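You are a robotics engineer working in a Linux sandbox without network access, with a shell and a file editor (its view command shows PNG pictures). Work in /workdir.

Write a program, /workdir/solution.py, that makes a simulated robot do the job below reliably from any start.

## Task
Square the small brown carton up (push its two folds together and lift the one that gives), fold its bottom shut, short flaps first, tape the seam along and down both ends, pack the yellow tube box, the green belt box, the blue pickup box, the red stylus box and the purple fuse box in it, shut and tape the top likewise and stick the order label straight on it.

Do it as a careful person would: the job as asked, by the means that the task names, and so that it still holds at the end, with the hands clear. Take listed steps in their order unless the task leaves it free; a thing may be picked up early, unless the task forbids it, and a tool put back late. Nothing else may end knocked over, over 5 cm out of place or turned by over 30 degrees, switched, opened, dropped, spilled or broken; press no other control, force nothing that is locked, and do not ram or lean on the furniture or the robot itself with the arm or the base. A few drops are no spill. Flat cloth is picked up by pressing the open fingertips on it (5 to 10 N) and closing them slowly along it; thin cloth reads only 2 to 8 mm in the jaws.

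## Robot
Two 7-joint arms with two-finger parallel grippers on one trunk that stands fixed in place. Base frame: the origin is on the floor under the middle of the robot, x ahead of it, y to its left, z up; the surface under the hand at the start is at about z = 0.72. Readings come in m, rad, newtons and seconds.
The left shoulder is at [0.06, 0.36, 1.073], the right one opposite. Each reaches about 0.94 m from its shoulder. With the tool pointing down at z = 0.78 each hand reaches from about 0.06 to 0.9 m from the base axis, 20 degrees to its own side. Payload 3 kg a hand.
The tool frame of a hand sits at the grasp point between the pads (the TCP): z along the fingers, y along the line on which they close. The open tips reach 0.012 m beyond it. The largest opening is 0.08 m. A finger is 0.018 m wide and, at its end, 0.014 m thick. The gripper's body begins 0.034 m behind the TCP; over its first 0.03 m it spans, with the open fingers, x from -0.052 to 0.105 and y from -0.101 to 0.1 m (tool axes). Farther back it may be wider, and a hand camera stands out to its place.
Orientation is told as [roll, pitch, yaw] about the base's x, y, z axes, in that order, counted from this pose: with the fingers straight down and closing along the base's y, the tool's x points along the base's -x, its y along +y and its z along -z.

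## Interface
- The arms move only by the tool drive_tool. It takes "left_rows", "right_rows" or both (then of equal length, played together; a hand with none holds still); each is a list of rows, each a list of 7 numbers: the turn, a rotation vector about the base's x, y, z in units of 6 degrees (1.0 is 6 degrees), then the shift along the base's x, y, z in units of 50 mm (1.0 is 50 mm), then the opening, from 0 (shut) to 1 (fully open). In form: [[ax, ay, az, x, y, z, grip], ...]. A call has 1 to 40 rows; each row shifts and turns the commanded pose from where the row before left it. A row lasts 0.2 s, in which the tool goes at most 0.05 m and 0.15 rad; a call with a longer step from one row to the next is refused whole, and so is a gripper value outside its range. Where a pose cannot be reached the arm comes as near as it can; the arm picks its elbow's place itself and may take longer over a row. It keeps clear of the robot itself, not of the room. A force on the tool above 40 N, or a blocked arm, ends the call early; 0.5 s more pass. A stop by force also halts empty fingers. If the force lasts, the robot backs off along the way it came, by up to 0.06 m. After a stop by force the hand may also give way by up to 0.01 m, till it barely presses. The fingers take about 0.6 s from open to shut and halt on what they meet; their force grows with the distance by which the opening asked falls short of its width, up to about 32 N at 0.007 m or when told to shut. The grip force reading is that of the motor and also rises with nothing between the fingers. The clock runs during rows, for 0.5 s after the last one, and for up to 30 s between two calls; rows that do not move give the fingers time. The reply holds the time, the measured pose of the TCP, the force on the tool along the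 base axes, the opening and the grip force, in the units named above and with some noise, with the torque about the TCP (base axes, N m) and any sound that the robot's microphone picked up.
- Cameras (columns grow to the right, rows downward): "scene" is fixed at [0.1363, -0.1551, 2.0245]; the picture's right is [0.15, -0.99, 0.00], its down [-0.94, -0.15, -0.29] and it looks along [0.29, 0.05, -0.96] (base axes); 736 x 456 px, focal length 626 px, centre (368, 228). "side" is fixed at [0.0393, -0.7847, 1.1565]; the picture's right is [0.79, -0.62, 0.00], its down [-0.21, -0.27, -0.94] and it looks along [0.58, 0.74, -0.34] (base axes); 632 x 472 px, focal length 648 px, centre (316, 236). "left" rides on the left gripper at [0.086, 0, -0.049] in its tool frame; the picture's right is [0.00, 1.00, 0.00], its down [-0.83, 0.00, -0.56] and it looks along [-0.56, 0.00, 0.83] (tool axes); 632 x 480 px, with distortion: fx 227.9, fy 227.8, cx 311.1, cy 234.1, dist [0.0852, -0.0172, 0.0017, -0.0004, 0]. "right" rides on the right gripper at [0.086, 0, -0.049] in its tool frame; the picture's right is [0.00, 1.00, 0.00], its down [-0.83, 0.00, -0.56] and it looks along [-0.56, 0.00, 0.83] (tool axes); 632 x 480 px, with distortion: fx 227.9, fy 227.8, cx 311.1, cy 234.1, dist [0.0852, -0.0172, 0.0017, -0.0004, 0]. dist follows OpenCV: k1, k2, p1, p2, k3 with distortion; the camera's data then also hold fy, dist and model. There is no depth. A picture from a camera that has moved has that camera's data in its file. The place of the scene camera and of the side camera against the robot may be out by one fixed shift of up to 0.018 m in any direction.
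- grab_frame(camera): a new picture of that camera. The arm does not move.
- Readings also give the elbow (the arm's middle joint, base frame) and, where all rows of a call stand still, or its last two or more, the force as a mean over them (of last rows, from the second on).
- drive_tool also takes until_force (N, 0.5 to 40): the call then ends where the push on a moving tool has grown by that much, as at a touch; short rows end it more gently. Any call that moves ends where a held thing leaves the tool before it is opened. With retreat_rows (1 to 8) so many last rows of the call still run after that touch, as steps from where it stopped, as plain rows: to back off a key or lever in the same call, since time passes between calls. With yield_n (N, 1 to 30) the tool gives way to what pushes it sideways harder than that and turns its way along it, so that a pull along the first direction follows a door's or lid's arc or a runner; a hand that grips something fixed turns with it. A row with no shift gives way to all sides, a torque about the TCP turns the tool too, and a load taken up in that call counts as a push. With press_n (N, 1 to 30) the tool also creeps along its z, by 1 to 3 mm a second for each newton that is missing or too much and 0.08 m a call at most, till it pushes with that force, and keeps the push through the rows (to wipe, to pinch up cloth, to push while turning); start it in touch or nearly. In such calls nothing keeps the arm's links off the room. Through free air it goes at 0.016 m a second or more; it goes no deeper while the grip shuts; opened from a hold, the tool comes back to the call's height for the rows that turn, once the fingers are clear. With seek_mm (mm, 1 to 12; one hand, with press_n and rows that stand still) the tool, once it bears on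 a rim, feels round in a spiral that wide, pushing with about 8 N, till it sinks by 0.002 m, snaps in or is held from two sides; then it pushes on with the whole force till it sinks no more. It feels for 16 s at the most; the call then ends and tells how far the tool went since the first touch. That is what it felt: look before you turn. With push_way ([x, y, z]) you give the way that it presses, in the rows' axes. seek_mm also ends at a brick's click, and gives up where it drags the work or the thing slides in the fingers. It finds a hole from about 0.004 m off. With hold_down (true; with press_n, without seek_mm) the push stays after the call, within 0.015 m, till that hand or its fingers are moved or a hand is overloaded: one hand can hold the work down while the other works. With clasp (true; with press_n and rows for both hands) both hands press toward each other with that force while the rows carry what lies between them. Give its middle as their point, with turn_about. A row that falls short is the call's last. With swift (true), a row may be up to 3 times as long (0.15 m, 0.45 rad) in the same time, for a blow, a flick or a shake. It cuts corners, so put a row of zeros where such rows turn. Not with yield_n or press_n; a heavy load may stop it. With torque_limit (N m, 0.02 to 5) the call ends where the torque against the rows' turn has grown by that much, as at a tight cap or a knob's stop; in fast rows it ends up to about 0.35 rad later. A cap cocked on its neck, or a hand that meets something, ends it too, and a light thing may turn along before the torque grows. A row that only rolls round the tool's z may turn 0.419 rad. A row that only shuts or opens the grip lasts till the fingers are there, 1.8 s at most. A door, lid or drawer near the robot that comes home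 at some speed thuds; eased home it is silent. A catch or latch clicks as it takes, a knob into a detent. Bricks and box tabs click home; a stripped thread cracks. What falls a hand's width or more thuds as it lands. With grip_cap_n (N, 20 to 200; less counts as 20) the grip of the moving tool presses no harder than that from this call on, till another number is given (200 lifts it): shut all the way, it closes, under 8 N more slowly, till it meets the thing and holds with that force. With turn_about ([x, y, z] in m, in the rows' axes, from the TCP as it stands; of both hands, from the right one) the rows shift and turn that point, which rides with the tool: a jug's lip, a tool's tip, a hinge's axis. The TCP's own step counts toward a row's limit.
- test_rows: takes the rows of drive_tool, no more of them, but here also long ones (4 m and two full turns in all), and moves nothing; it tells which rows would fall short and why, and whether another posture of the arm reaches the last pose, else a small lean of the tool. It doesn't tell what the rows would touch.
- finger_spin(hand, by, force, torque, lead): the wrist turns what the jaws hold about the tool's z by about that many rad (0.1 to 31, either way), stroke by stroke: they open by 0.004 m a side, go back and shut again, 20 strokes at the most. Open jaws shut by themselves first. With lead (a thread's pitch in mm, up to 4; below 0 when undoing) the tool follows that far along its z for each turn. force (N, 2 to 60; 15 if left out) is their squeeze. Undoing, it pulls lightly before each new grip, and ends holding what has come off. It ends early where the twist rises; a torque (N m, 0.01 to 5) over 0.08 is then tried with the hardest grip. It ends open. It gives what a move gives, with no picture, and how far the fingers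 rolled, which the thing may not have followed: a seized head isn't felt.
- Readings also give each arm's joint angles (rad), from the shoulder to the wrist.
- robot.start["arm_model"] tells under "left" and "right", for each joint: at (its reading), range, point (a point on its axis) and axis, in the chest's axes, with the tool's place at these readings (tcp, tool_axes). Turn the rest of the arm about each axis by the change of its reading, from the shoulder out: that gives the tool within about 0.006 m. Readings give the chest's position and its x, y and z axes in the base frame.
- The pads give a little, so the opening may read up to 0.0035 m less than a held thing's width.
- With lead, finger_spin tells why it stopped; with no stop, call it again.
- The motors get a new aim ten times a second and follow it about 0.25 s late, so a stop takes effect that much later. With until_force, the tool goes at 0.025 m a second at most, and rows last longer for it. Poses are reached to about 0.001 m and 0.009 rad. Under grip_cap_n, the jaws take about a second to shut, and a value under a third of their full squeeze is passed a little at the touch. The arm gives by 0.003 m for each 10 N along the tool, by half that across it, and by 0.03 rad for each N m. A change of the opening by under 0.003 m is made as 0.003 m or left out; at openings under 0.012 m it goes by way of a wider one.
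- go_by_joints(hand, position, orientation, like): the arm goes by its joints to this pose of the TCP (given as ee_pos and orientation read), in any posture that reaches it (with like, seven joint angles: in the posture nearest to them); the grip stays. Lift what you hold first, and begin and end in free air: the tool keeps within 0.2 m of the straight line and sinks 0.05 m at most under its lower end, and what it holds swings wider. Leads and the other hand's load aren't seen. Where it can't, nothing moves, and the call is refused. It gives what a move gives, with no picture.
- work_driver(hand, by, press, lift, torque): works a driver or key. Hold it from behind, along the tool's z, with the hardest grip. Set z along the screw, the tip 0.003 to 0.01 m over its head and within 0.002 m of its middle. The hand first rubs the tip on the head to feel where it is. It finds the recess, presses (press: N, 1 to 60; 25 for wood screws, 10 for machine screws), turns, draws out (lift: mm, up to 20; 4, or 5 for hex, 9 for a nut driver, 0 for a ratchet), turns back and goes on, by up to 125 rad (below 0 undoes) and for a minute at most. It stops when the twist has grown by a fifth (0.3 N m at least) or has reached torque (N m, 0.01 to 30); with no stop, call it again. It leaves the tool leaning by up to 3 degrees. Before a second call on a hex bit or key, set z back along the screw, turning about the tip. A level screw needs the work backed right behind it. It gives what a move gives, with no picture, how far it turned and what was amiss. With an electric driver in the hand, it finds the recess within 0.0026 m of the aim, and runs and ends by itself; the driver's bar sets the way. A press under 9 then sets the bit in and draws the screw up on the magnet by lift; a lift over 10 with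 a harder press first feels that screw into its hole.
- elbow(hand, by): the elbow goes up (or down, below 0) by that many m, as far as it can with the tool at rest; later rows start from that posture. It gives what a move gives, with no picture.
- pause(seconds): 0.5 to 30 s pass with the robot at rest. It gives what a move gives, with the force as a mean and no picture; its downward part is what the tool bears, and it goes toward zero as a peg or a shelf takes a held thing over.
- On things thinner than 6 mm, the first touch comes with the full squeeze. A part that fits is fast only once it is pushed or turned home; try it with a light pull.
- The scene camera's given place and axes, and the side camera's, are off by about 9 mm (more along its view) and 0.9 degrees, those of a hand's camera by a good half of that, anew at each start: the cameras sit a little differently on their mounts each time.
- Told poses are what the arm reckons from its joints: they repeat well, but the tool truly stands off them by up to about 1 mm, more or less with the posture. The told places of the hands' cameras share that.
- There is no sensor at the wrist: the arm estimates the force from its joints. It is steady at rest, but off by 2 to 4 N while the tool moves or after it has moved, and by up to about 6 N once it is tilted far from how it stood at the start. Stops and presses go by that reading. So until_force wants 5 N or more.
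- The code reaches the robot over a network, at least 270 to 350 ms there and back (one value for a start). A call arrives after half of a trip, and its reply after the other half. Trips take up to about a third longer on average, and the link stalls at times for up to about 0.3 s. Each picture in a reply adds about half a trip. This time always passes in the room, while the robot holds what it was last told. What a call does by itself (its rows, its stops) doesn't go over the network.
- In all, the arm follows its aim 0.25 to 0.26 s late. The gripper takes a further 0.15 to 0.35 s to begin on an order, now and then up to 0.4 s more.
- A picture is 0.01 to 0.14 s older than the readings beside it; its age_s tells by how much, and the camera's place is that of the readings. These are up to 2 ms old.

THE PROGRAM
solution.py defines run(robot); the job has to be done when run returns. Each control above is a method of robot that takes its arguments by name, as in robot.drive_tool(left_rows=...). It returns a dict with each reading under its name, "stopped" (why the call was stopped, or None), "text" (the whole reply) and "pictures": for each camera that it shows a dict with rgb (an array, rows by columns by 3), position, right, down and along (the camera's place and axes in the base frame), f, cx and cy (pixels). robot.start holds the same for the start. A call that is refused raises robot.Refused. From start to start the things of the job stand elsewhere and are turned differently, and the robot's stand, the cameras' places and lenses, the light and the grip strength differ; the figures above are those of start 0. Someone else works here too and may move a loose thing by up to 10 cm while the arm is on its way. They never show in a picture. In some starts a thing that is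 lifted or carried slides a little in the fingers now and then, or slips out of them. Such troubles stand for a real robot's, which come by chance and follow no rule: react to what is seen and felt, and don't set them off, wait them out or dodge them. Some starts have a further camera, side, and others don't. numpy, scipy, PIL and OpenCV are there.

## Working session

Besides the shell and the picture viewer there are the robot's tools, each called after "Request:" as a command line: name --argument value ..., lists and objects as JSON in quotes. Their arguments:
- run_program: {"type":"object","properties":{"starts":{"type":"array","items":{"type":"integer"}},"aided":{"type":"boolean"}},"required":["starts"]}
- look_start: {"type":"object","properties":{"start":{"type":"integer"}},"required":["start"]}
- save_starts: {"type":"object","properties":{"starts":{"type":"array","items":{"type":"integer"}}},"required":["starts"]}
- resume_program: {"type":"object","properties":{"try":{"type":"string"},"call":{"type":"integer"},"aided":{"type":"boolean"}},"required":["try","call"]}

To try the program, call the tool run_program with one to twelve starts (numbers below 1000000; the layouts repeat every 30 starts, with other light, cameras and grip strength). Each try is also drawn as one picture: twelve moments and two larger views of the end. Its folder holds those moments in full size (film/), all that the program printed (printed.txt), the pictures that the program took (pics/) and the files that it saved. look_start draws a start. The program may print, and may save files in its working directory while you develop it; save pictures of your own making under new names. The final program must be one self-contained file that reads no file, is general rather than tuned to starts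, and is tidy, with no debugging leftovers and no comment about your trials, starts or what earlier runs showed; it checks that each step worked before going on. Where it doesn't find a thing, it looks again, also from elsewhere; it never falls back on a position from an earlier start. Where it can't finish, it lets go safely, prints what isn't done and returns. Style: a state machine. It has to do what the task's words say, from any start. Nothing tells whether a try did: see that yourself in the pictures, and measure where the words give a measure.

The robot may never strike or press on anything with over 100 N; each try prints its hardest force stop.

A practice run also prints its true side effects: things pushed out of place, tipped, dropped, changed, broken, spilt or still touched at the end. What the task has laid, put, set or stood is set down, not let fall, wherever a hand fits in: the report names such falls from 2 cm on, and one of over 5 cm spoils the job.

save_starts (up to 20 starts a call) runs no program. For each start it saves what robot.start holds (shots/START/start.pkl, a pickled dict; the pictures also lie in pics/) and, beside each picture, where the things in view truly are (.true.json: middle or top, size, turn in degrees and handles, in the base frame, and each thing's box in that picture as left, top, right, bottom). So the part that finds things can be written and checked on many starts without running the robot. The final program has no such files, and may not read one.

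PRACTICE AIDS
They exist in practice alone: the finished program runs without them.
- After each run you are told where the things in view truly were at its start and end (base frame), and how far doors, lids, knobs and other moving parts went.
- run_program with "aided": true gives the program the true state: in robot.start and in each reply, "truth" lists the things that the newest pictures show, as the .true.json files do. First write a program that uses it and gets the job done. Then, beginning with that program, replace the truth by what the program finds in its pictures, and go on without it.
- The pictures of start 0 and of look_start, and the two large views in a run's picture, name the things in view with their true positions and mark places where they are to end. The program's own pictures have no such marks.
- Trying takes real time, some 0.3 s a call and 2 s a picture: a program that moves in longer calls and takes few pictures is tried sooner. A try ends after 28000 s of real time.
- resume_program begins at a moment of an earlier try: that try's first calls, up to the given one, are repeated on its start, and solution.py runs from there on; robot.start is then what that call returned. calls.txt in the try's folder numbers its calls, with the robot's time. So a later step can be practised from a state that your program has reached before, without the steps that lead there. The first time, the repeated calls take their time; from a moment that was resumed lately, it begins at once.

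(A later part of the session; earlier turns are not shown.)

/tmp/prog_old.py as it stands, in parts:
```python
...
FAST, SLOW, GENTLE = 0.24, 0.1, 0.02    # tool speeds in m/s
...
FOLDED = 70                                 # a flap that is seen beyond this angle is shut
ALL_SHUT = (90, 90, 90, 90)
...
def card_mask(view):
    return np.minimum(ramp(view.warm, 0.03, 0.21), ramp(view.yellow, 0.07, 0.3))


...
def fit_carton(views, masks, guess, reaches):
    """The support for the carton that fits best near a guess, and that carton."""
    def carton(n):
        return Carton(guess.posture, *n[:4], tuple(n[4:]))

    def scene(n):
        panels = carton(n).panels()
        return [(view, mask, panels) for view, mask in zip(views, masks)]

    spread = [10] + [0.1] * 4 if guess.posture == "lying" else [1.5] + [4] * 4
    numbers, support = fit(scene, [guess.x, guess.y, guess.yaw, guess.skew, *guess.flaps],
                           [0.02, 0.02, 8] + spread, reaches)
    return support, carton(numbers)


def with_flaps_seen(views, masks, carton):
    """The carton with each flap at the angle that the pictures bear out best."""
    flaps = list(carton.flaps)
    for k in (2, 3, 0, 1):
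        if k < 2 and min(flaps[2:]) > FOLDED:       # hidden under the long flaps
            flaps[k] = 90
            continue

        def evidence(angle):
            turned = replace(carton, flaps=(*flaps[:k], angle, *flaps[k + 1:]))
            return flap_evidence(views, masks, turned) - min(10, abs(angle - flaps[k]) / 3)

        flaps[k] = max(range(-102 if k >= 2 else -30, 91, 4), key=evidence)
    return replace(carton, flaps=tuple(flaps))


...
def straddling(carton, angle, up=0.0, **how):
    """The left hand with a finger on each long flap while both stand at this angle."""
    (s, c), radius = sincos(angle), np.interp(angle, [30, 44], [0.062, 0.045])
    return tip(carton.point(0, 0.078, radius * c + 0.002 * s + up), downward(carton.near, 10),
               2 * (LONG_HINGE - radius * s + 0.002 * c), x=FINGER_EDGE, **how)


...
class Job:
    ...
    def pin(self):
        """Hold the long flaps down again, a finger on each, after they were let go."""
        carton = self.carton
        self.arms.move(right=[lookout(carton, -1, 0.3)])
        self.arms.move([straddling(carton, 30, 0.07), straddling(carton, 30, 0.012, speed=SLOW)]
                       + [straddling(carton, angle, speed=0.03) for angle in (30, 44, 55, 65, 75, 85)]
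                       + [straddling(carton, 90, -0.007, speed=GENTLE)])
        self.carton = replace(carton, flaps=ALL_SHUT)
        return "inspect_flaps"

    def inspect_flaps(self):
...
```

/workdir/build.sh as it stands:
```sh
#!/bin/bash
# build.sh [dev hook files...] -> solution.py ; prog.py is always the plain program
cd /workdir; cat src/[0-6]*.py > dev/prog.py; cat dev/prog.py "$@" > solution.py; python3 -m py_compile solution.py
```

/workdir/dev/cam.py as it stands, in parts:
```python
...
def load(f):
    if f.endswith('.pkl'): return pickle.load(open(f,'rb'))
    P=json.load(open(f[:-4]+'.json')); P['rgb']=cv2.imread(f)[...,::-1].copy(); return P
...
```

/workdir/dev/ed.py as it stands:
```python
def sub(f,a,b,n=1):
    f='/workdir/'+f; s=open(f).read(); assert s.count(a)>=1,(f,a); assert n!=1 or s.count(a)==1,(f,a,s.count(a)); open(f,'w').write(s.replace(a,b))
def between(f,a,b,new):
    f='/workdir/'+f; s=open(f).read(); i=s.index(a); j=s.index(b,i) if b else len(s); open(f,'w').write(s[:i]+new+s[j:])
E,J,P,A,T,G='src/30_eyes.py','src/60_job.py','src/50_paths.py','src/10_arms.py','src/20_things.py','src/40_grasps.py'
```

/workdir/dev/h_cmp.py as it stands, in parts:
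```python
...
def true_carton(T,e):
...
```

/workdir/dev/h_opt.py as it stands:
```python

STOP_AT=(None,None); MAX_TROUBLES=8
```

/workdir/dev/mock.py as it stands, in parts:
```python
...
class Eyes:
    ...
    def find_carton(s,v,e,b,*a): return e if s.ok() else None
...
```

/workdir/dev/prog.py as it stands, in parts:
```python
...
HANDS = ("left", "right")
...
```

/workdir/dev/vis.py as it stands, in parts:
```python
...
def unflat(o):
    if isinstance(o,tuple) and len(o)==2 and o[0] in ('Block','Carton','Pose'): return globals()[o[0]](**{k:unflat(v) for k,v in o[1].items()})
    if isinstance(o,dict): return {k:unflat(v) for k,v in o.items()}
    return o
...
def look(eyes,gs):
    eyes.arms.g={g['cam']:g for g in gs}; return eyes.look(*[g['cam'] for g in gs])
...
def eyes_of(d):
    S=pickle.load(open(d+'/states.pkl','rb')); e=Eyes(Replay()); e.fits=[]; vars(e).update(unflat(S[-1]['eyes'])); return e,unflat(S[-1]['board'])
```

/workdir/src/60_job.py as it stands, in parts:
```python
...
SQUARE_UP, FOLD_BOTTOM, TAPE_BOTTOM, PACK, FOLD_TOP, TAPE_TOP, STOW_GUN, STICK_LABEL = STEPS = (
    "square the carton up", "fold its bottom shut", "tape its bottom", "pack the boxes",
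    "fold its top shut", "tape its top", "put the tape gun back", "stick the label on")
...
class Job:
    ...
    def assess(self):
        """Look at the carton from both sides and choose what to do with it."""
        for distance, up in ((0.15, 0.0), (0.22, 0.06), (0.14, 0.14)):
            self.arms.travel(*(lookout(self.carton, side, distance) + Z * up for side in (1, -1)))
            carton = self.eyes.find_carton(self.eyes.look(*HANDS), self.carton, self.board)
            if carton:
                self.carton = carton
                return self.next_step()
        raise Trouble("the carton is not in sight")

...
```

View /workdir/v/a.png

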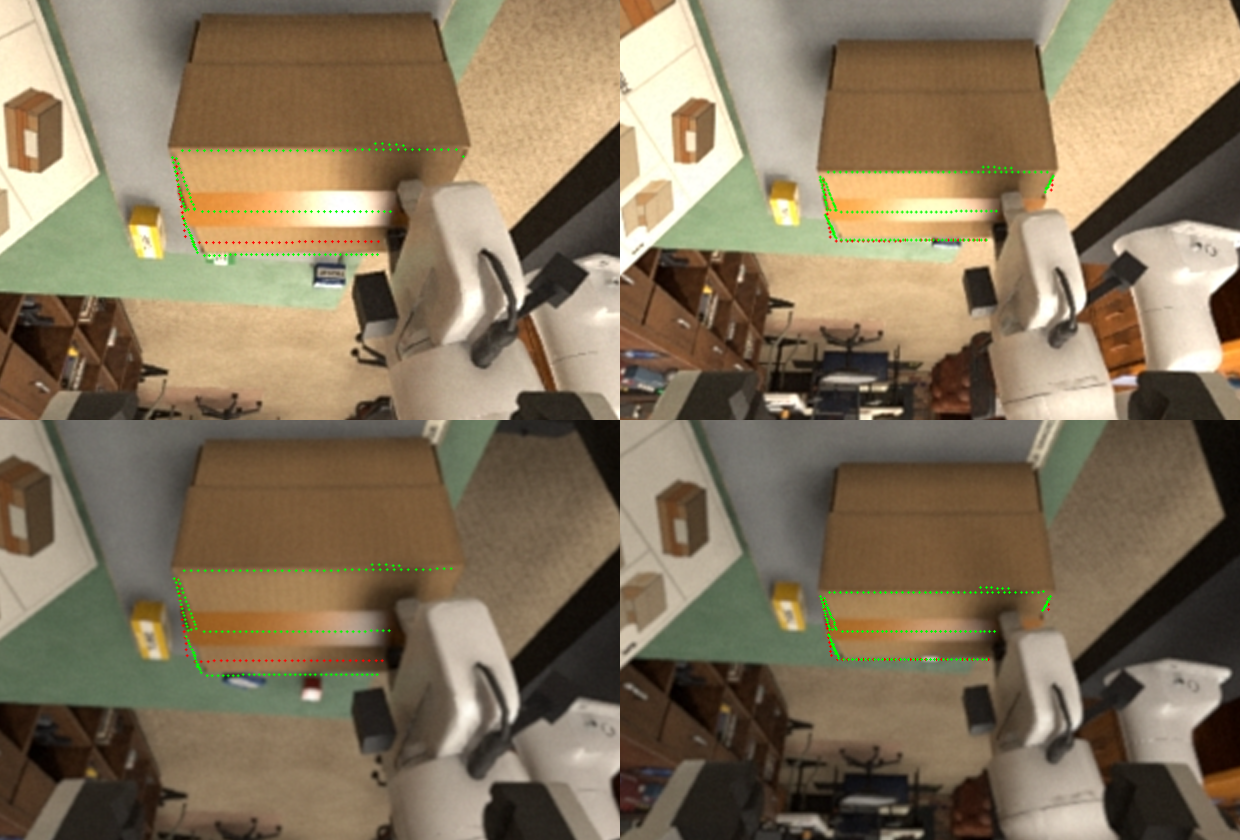

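```bash
cd /workdir; export OMP_NUM_THREADS=1; cat /tmp/box2.txt; python3 - <<'E'
exec(open('dev/ed.py').read())
sub(E,"""    spread = [10] + [0.1] * 4 if guess.posture == "lying" else [1.5] + [4] * 4
""","""    lying = guess.posture == "lying"
    spread = [10 if lying else 1.5] + [0.1 if lying or angle > 85 else 4 for angle in guess.flaps]
""")
sub(E,"""    \"\"\"The carton with each flap at the angle that the pictures bear out best.\"\"\"
""","""    \"\"\"The carton with each flap at the angle that the pictures bear out best.

    A long flap is either held shut or has sprung well back, never in between.
    \"\"\"
""")
sub(E,"""        flaps[k] = max(range(-102 if k >= 2 else -30, 91, 4), key=evidence)
""","""        flaps[k] = max(range(-30, 91, 4) if k < 2 else [*range(-102, 59, 4), 90], key=evidence)
""")
sub(J,"""        \"\"\"Hold the long flaps down again, a finger on each, after they were let go.\"\"\"
        carton = self.carton
""","""        \"\"\"Hold the long flaps down again, a finger on each, after they were let go.\"\"\"
        carton, held_by_tape = self.carton, min(self.carton.flaps[2:]) > FOLDED
""")
sub(J,"""                       + [straddling(carton, 90, -0.007, speed=GENTLE)])
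        self.carton = replace(carton, flaps=ALL_SHUT)
        return "inspect_flaps"
""","""                       + [straddling(carton, 90, -0.007, speed=GENTLE)])
        self.carton = replace(carton, flaps=ALL_SHUT)
        return "tape" if held_by_tape else "inspect_flaps"
""")
E
./build.sh; cat > dev/v_frun.py <<'E'
from vis import *
import multiprocessing as mp, collections
OLD={}; exec(open('/tmp/prog_old.py').read(),OLD)
S=pickle.load(open('/tmp/fset.pkl','rb'))
def job(i):
    d,sets,tf=S[i]; e,b=eyes_of(d); v=sum((look(e,G) for G in sets),[]); ex=unflat(sets[0][0]['carton']); t=true_carton(sets[-1][-1]['truth'],ex)
    m=[card_mask(x) for x in v]; r=[]
    for f in (OLD['measure_carton'],measure_carton):
        s,c=f(v,m,ex); r.append((s,(c.x-t.x)*1000,(c.y-t.y)*1000,c.yaw-t.yaw,c.skew-t.skew,*c.flaps[2:]))
    return i,d[-13:],sets[0][0]['state'],tf[2:],r
R=mp.Pool(2).map(job,range(len(S))); D=collections.defaultdict(list)
for i,d,st,tf,r in R:
    D[st].append(r)
    if any((a>70)!=(b>70) for a,b in zip(tf,r[1][5:])): print(i,d,st,tf,np.round(r[1],1))
for st,r in D.items():
    r=np.array(r); print(st,len(r)); [print('  ',r[:,k,0].min().round(2),np.sqrt((r[:,k,:5]**2).mean(0)).round(2),np.abs(r[:,k,1:5]).max(0).round(1)) for k in (0,1)]
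E
cd dev; time python3 v_frun.py
```

```text
21 s/076_start66 assess (90.0, 90.0) [ 0.7  1.1 -0.8 -0.7 -0.3 59.2 90. ]
22 s/076_start66 assess (90.0, 90.0) [ 0.7  0.8 -0.8 -0.8 -0.5 59.5 90. ]
76 s/078_start74 assess (90.3, 90.3) [ 0.8 -1.6  5.2 -0.3  0.2 58.2 53.6]
78 s/079_start74 assess (90.3, 90.3) [ 0.7 -0.3  3.1 -0.6  0.4 57.3 53.6]
174 088_start2006 inspect_flaps (90.3, 90.3) [  0.8   0.4   1.7  -1.   -0.3  90.  -17.3]
182 088_start2007 inspect_flaps (90.3, 90.3) [  0.9  -0.6   2.5  -0.1   0.1  90.  -14. ]
199 090_start2007 inspect_flaps (90.3, 90.3) [  0.8  -0.5   2.4  -0.1  -0.1  90.  -13.8]
226 090_start2014 inspect_flaps (90.3, 90.3) [ 0.8  4.3  1.5 -2.   2.  90.  61.4]
249 090_start2017 assess (90.3, 90.3) [ 0.6  1.3 -0.5 -1.3 -1.6 60.5 90. ]
257 091_start2017 inspect_label (90.3, 90.3) [ 0.6  1.2 -0.3 -0.9 -1.7 61.5 90. ]
275 093_start2020 inspect_label (90.3, 90.3) [ 0.7 -0.5 -0.5 -0.1 -0.5 60.1 90. ]
289 093_start2023 inspect_label (90.3, 90.3) [ 0.7  0.  -0.2 -0.3 -0.5 59.1 90. ]
304 093_start2026 inspect_flaps (90.3, 90.3) [  0.8   0.5   3.4  -0.6   0.5  90.  -16.3]
307 093_start2026 inspect_flaps (90.3, 90.3) [  0.8  -0.5   3.9  -0.7   0.2  90.  -16.4]
310 093_start2026 inspect_flaps (90.3, 90.3) [  0.8  -0.1   3.7  -0.6   0.1  90.  -16.1]
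313 093_start2026 inspect_flaps (90.3, 90.3) [  0.8   0.    3.5  -0.7   0.2  90.  -16.5]
316 093_start2026 inspect_flaps (90.3, 90.3) [ 0.9  3.3  3.2 -1.2  2.3 90.  62.7]
319 093_start2026 inspect_flaps (90.3, 90.3) [ 0.9  2.9  3.1 -1.5  2.3 90.  62.3]
322 093_start2026 inspect_flaps (90.3, 90.3) [  0.8   0.3   3.   -0.7   0.3  90.  -17. ]
325 093_start2026 inspect_flaps (90.3, 90.3) [  0.8   0.7   3.6  -0.7   0.2  90.  -17. ]
inspect_tape 126
   0.57 [0.72 0.73 1.   0.43 1.27] [2.  2.3 1.1 1.9]
   0.56 [0.71 0.73 0.99 0.42 1.26] [2.  2.4 1.  1.9]
inspect_label 45
   0.64 [0.74 0.87 0.75 0.54 0.57] [2.8 1.8 1.2 1.1]
   0.62 [0.69 0.91 0.76 0.57 0.73] [2.4 1.8 1.2 1.7]
assess 60
   0.59 [0.72 0.75 1.38 0.8  0.76] [2.1 5.2 1.7 1.4]
   0.53 [0.69 0.85 1.4  0.82 0.76] [2.3 5.2 1.7 1.6]
inspect_flaps 99
   0.72 [0.9  1.38 2.03 0.5  0.96] [4.2 5.8 1.1 2.7]
   0.72 [0.89 1.18 1.99 0.54 0.67] [4.3 5.9 2.  2.3]
press_label 10
   0.64 [0.74 0.69 0.64 0.6  0.5 ] [1.2 1.5 1.  1. ]
   0.59 [0.68 0.76 0.47 0.71 0.91] [1.3 0.7 1.1 1.6]
real	6m44.119s
user	8m40.158s
sys	0m2.813s
```

```bash
cd /workdir; python3 - <<'E'
exec(open('dev/ed.py').read())
sub(J,"""        \"\"\"Look at the carton from both sides and choose what to do with it.\"\"\"
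""","""        \"\"\"Look at the carton from both sides and choose what to do with it.\"\"\"
        sealed = TAPE_TOP in self.done
""")
sub(J,"""self.eyes.find_carton(self.eyes.look(*HANDS), self.carton, self.board)
""","""self.eyes.find_carton(self.eyes.look(*HANDS), self.carton, self.board, sealed)
""")
E
./build.sh; python3 dev/mock.py 2 2>/dev/null; sleep 120; cat /tmp/box2.txt; pgrep -fa v_box2; awk '/^\[/{p=0} /^\[.*\] (pack|assess)/{p=1} p' runs/093_start2028/log.txt | grep -v "~" | grep -B9 -A22 "held thing" | cut -c1-170 | head -60
```

```text
The carton is packed, taped and labelled.
539.3499999999999 178 {'survey': 1, 'clear': 1, 'assess': 8, 'square': 1, 'stand': 1, 'fold_short': 2, 'fold_long': 2, 'inspect_flaps': 2, 'tape': 2, 'inspect_tape': 2, 'stow_gun': 2, 'tip_over': 1, 'set_upright': 1, 'spread': 1, 'pack': 5, 'label': 1, 'press_label': 1, 'inspect_label': 1}
1 8 ["In 'tape': the held thing left the tool", 'The carton is packed, taped and labelled.']
  #146 t386 drive l[0.4165,-0.1347,0.7879]F[1,3,1]w0.0467  C[0.493,-0.175,0.775]y-152t90 bbf90 btf-84 bw93 fbf90 ftf-82 rbf90 rtf0 rw87
  #147 t388 drive l[0.4161,-0.1351,0.9599]F[1,1,1]w0.0566  C[0.493,-0.175,0.775]y-152t90 bbf90 btf-83 bw93 ftf-82 ltf1 rbf90 rtf0 rw87
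  see shows_inside [] 0s True
[22] pack t=388 upright 0.457 -0.117 y118.1 s-3 [ -1   2 -83 -82]
  #150 t394 drive l[0.7242,0.0778,0.8404]F[2,1,-2]w0.0538  C[0.493,-0.175,0.775]y-152t90 ftf-82 lbf90 ltf1 lw87 rtf0
  see find_box [0.73, 0.47, 0.79, 0.75, 0.53, 0.72, 0.86, 0.53] 1s ('red st', [71.9, 8.2, 73.8], 'yaw145', 'tilt20', 'h0.030', [0.3, 1.1, 5.3], -126.0, 0)
  #152 t397 drive l[0.7091,0.0894,0.7876]F[1,1,-1]w0.0538  C[0.493,-0.175,0.775]y-152t90 bw93 ftf-82 lbf90 ltf1 lw87 rtf0
  #153 t399 drive l[0.7176,0.084,0.7589]F[1,-1,1]w0.0538  C[0.493,-0.175,0.775]y-152t90 bw93 ftf-82 lbf90 ltf1 lw87 rtf0
  #154 t402 drive l[0.7175,0.084,0.7591]F[1,-1,1]w0.0342  C[0.493,-0.175,0.775]y-152t90 bw93 ftf-82 lbf90 ltf1 lw87 rtf0
  #155 t403 drive l[0.7173,0.0842,0.781]F[1,1,2]w0.0198 stopped in row 2 (left hand): the held thing left the tool; the commanded pose is now the measured one C[0.493,-0.
  TROUBLE stopped in row 2 (left hand): the held thing left the tool; the commanded pose is now the measured one
  #156 t406 drive l[0.7169,0.0836,1.0605]F[1,2,-1]w0.0294  C[0.493,-0.175,0.775]y-152t90 fbf90 ftf-82 ltf1 rtf0
  #157 t407 drive r[0.5772,-0.3356,1.0201]F[1,2,0]w0.0797  C[0.493,-0.175,0.775]y-152t90 fbf90 ftf-82 ltf1 rtf0
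[23] assess t=407 upright 0.457 -0.117 y118.1 s-3 [ -1   2 -83 -82]
  #158 t410 drive l[0.3863,0.0158,1.021]F[0,0,0]w0.08 r[0.5269,-0.2488,1.0203]F[0,0,1]w0.0797  C[0.493,-0.175,0.775]y-152t90 btf-83 bw93 ftf-82 ltf1 lw87 rtf0 rw87
  #159 t413 go_by l[0.3864,0.0157,1.0202]F[0,-1,1]w0.08  C[0.493,-0.175,0.775]y-152t90 btf-83 bw93 ftf-82 ltf1 lw87 rtf0 rw87
  see find_carton [0.71] 1s ('upright', 'upright', [-0.9, -0.4], [0.5, 0.6], [2, 1, -85, -82], [0, 1, -83, -82])
[24] pack t=413 upright 0.457 -0.116 y118.5 s-2 [  2   1 -85 -82]
  #162 t417 drive r[0.5764,-0.3342,1.0202]F[2,-1,1]w0.0797  C[0.493,-0.175,0.775]y-152t90 btf-83 bw93 ftf-82 ltf1 lw87 rtf0 rw87
  #163 t420 drive l[0.5004,-0.0925,0.978]F[1,1,0]w0.08  C[0.493,-0.175,0.775]y-152t90 btf-83 bw93 fbf90 ftf-82 lbf90 ltf1 lw87 rtf0
  #164 t422 go_by l[0.5006,-0.0924,0.9783]F[1,1,-1]w0.08  C[0.493,-0.175,0.775]y-152t90 btf-83 bw93 fbf90 ftf-82 lbf90 ltf1 lw87 rtf0
  see shows_inside [] 0s False
  #166 t426 drive l[0.4806,-0.1594,0.9777]F[1,1,2]w0.08  C[0.493,-0.175,0.775]y-152t90 btf-83 bw93 fbf90 ftf-82 ltf1 lw87 rtf0 rw87
  see shows_inside [] 0s False
  #168 t429 drive l[0.4504,0.0813,1.0296]F[1,0,-2]w0.08  C[0.493,-0.175,0.775]y-152t90 btf-83 bw93 ftf-82 ltf1 lw87 rtf0
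  see find_box [0.78, 0.99] 0s ('red st', [72.0, 8.0, 73.3], 'yaw-28', 'tilt0', 'h0.026', [0.6, -0.2, 0.0], -124.0, 0)
  #171 t433 drive l[0.7245,0.0762,0.8414]F[2,2,-1]w0.0541  C[0.493,-0.175,0.775]y-152t90 ftf-82 lbf90 ltf1 lw87 rtf0
  see find_box [0.74, 0.45, 0.73, 0.72, 0.5, 0.71, 0.86, 0.5] 1s ('red st', [72.1, 7.9, 73.7], 'yaw-33', 'tilt17', 'h0.026', [2.3, -0.6, 3.6], -124.0, 0)
  #173 t436 drive l[0.712,0.0841,0.7841]F[1,0,0]w0.0541  C[0.493,-0.175,0.775]y-152t90 bw93 ftf-82 lbf90 ltf1 lw87 rtf0
  #174 t438 drive l[0.7204,0.0793,0.7559]F[2,-1,-1]w0.0541  C[0.493,-0.175,0.775]y-152t90 ftf-82 lbf90 ltf1 lw87 rtf0
  #175 t441 drive l[0.7201,0.0794,0.7555]F[2,0,-1]w0.0342  C[0.493,-0.175,0.775]y-152t90 ftf-82 lbf90 ltf1 lw87 rtf0
  #176 t443 drive l[0.7193,0.0795,0.9298]F[1,0,-1]w0.0342  C[0.493,-0.175,0.775]y-152t90 ftf-82 lbf90 ltf1 lw87 rtf0
  #177 t447 drive l[0.4468,-0.1345,0.9403]F[0,1,0]w0.0342  C[0.493,-0.175,0.775]y-152t90 btf-83 bw93 fbf90 ftf-82 ltf1 lw87 rtf0 rw87
```

```bash
cd /workdir; ls -d runs/* | tail -3; tail -5 /tmp/box2.txt; pgrep -af v_box2; wc -l src/*.py
```

```text
runs/093_start2026
runs/093_start2027
runs/093_start2028
rt2024 9 green  0 [([2, -1, 0], 0, 22), ([4, -1, 0], 0, 22)]
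rt2027 9 purple 0 [([4, 1, 0], 0, 22), ([4, 1, 0], 0, 22)]
rt2028 151 red st 0 [([0, 1, 5], 20, 30), ([0, 1, 0], 0, 26)]
rt2028 172 red st 0 [([2, -1, 4], 17, 26), ([-1, 1, 0], 0, 26)]
258 [21, 4] [np.float64(1.437984496124031), np.float64(1.1317829457364341)]
   140 src/00_head.py
   214 src/10_arms.py
   126 src/20_things.py
   131 src/25_fit.py
   434 src/30_eyes.py
   127 src/40_grasps.py
   209 src/50_paths.py
   748 src/60_job.py
  2129 total
```

```bash
cd /workdir; export OMP_NUM_THREADS=1; cat build.sh; ./build.sh dev/h_log.py dev/h_cmp.py dev/h_opt.py; python3 dev/mock.py 2 | tail -3; cat tools/s.sh
```

```text
#!/bin/bash
# build.sh [dev hook files...] -> solution.py ; prog.py is always the plain program
cd /workdir; cat src/[0-6]*.py > dev/prog.py; cat dev/prog.py "$@" > solution.py; python3 -m py_compile solution.py
The carton is packed, taped and labelled.
539.3499999999999 178 {'survey': 1, 'clear': 1, 'assess': 8, 'square': 1, 'stand': 1, 'fold_short': 2, 'fold_long': 2, 'inspect_flaps': 2, 'tape': 2, 'inspect_tape': 2, 'stow_gun': 2, 'tip_over': 1, 'set_upright': 1, 'spread': 1, 'pack': 5, 'label': 1, 'press_label': 1, 'inspect_label': 1}
1 8 ["In 'tape': the held thing left the tool", 'The carton is packed, taped and labelled.']
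#!/bin/bash
for d in /workdir/runs/$1*; do echo "== ${d##*/}"; grep -v '^  #' $d/log.txt | grep -v '\] assess' | cut -c1-${2:-130}; done<string>:307: UserWarning: Gimbal lock detected. Setting third angle to zero since it is not possible to uniquely determine all angles.
```

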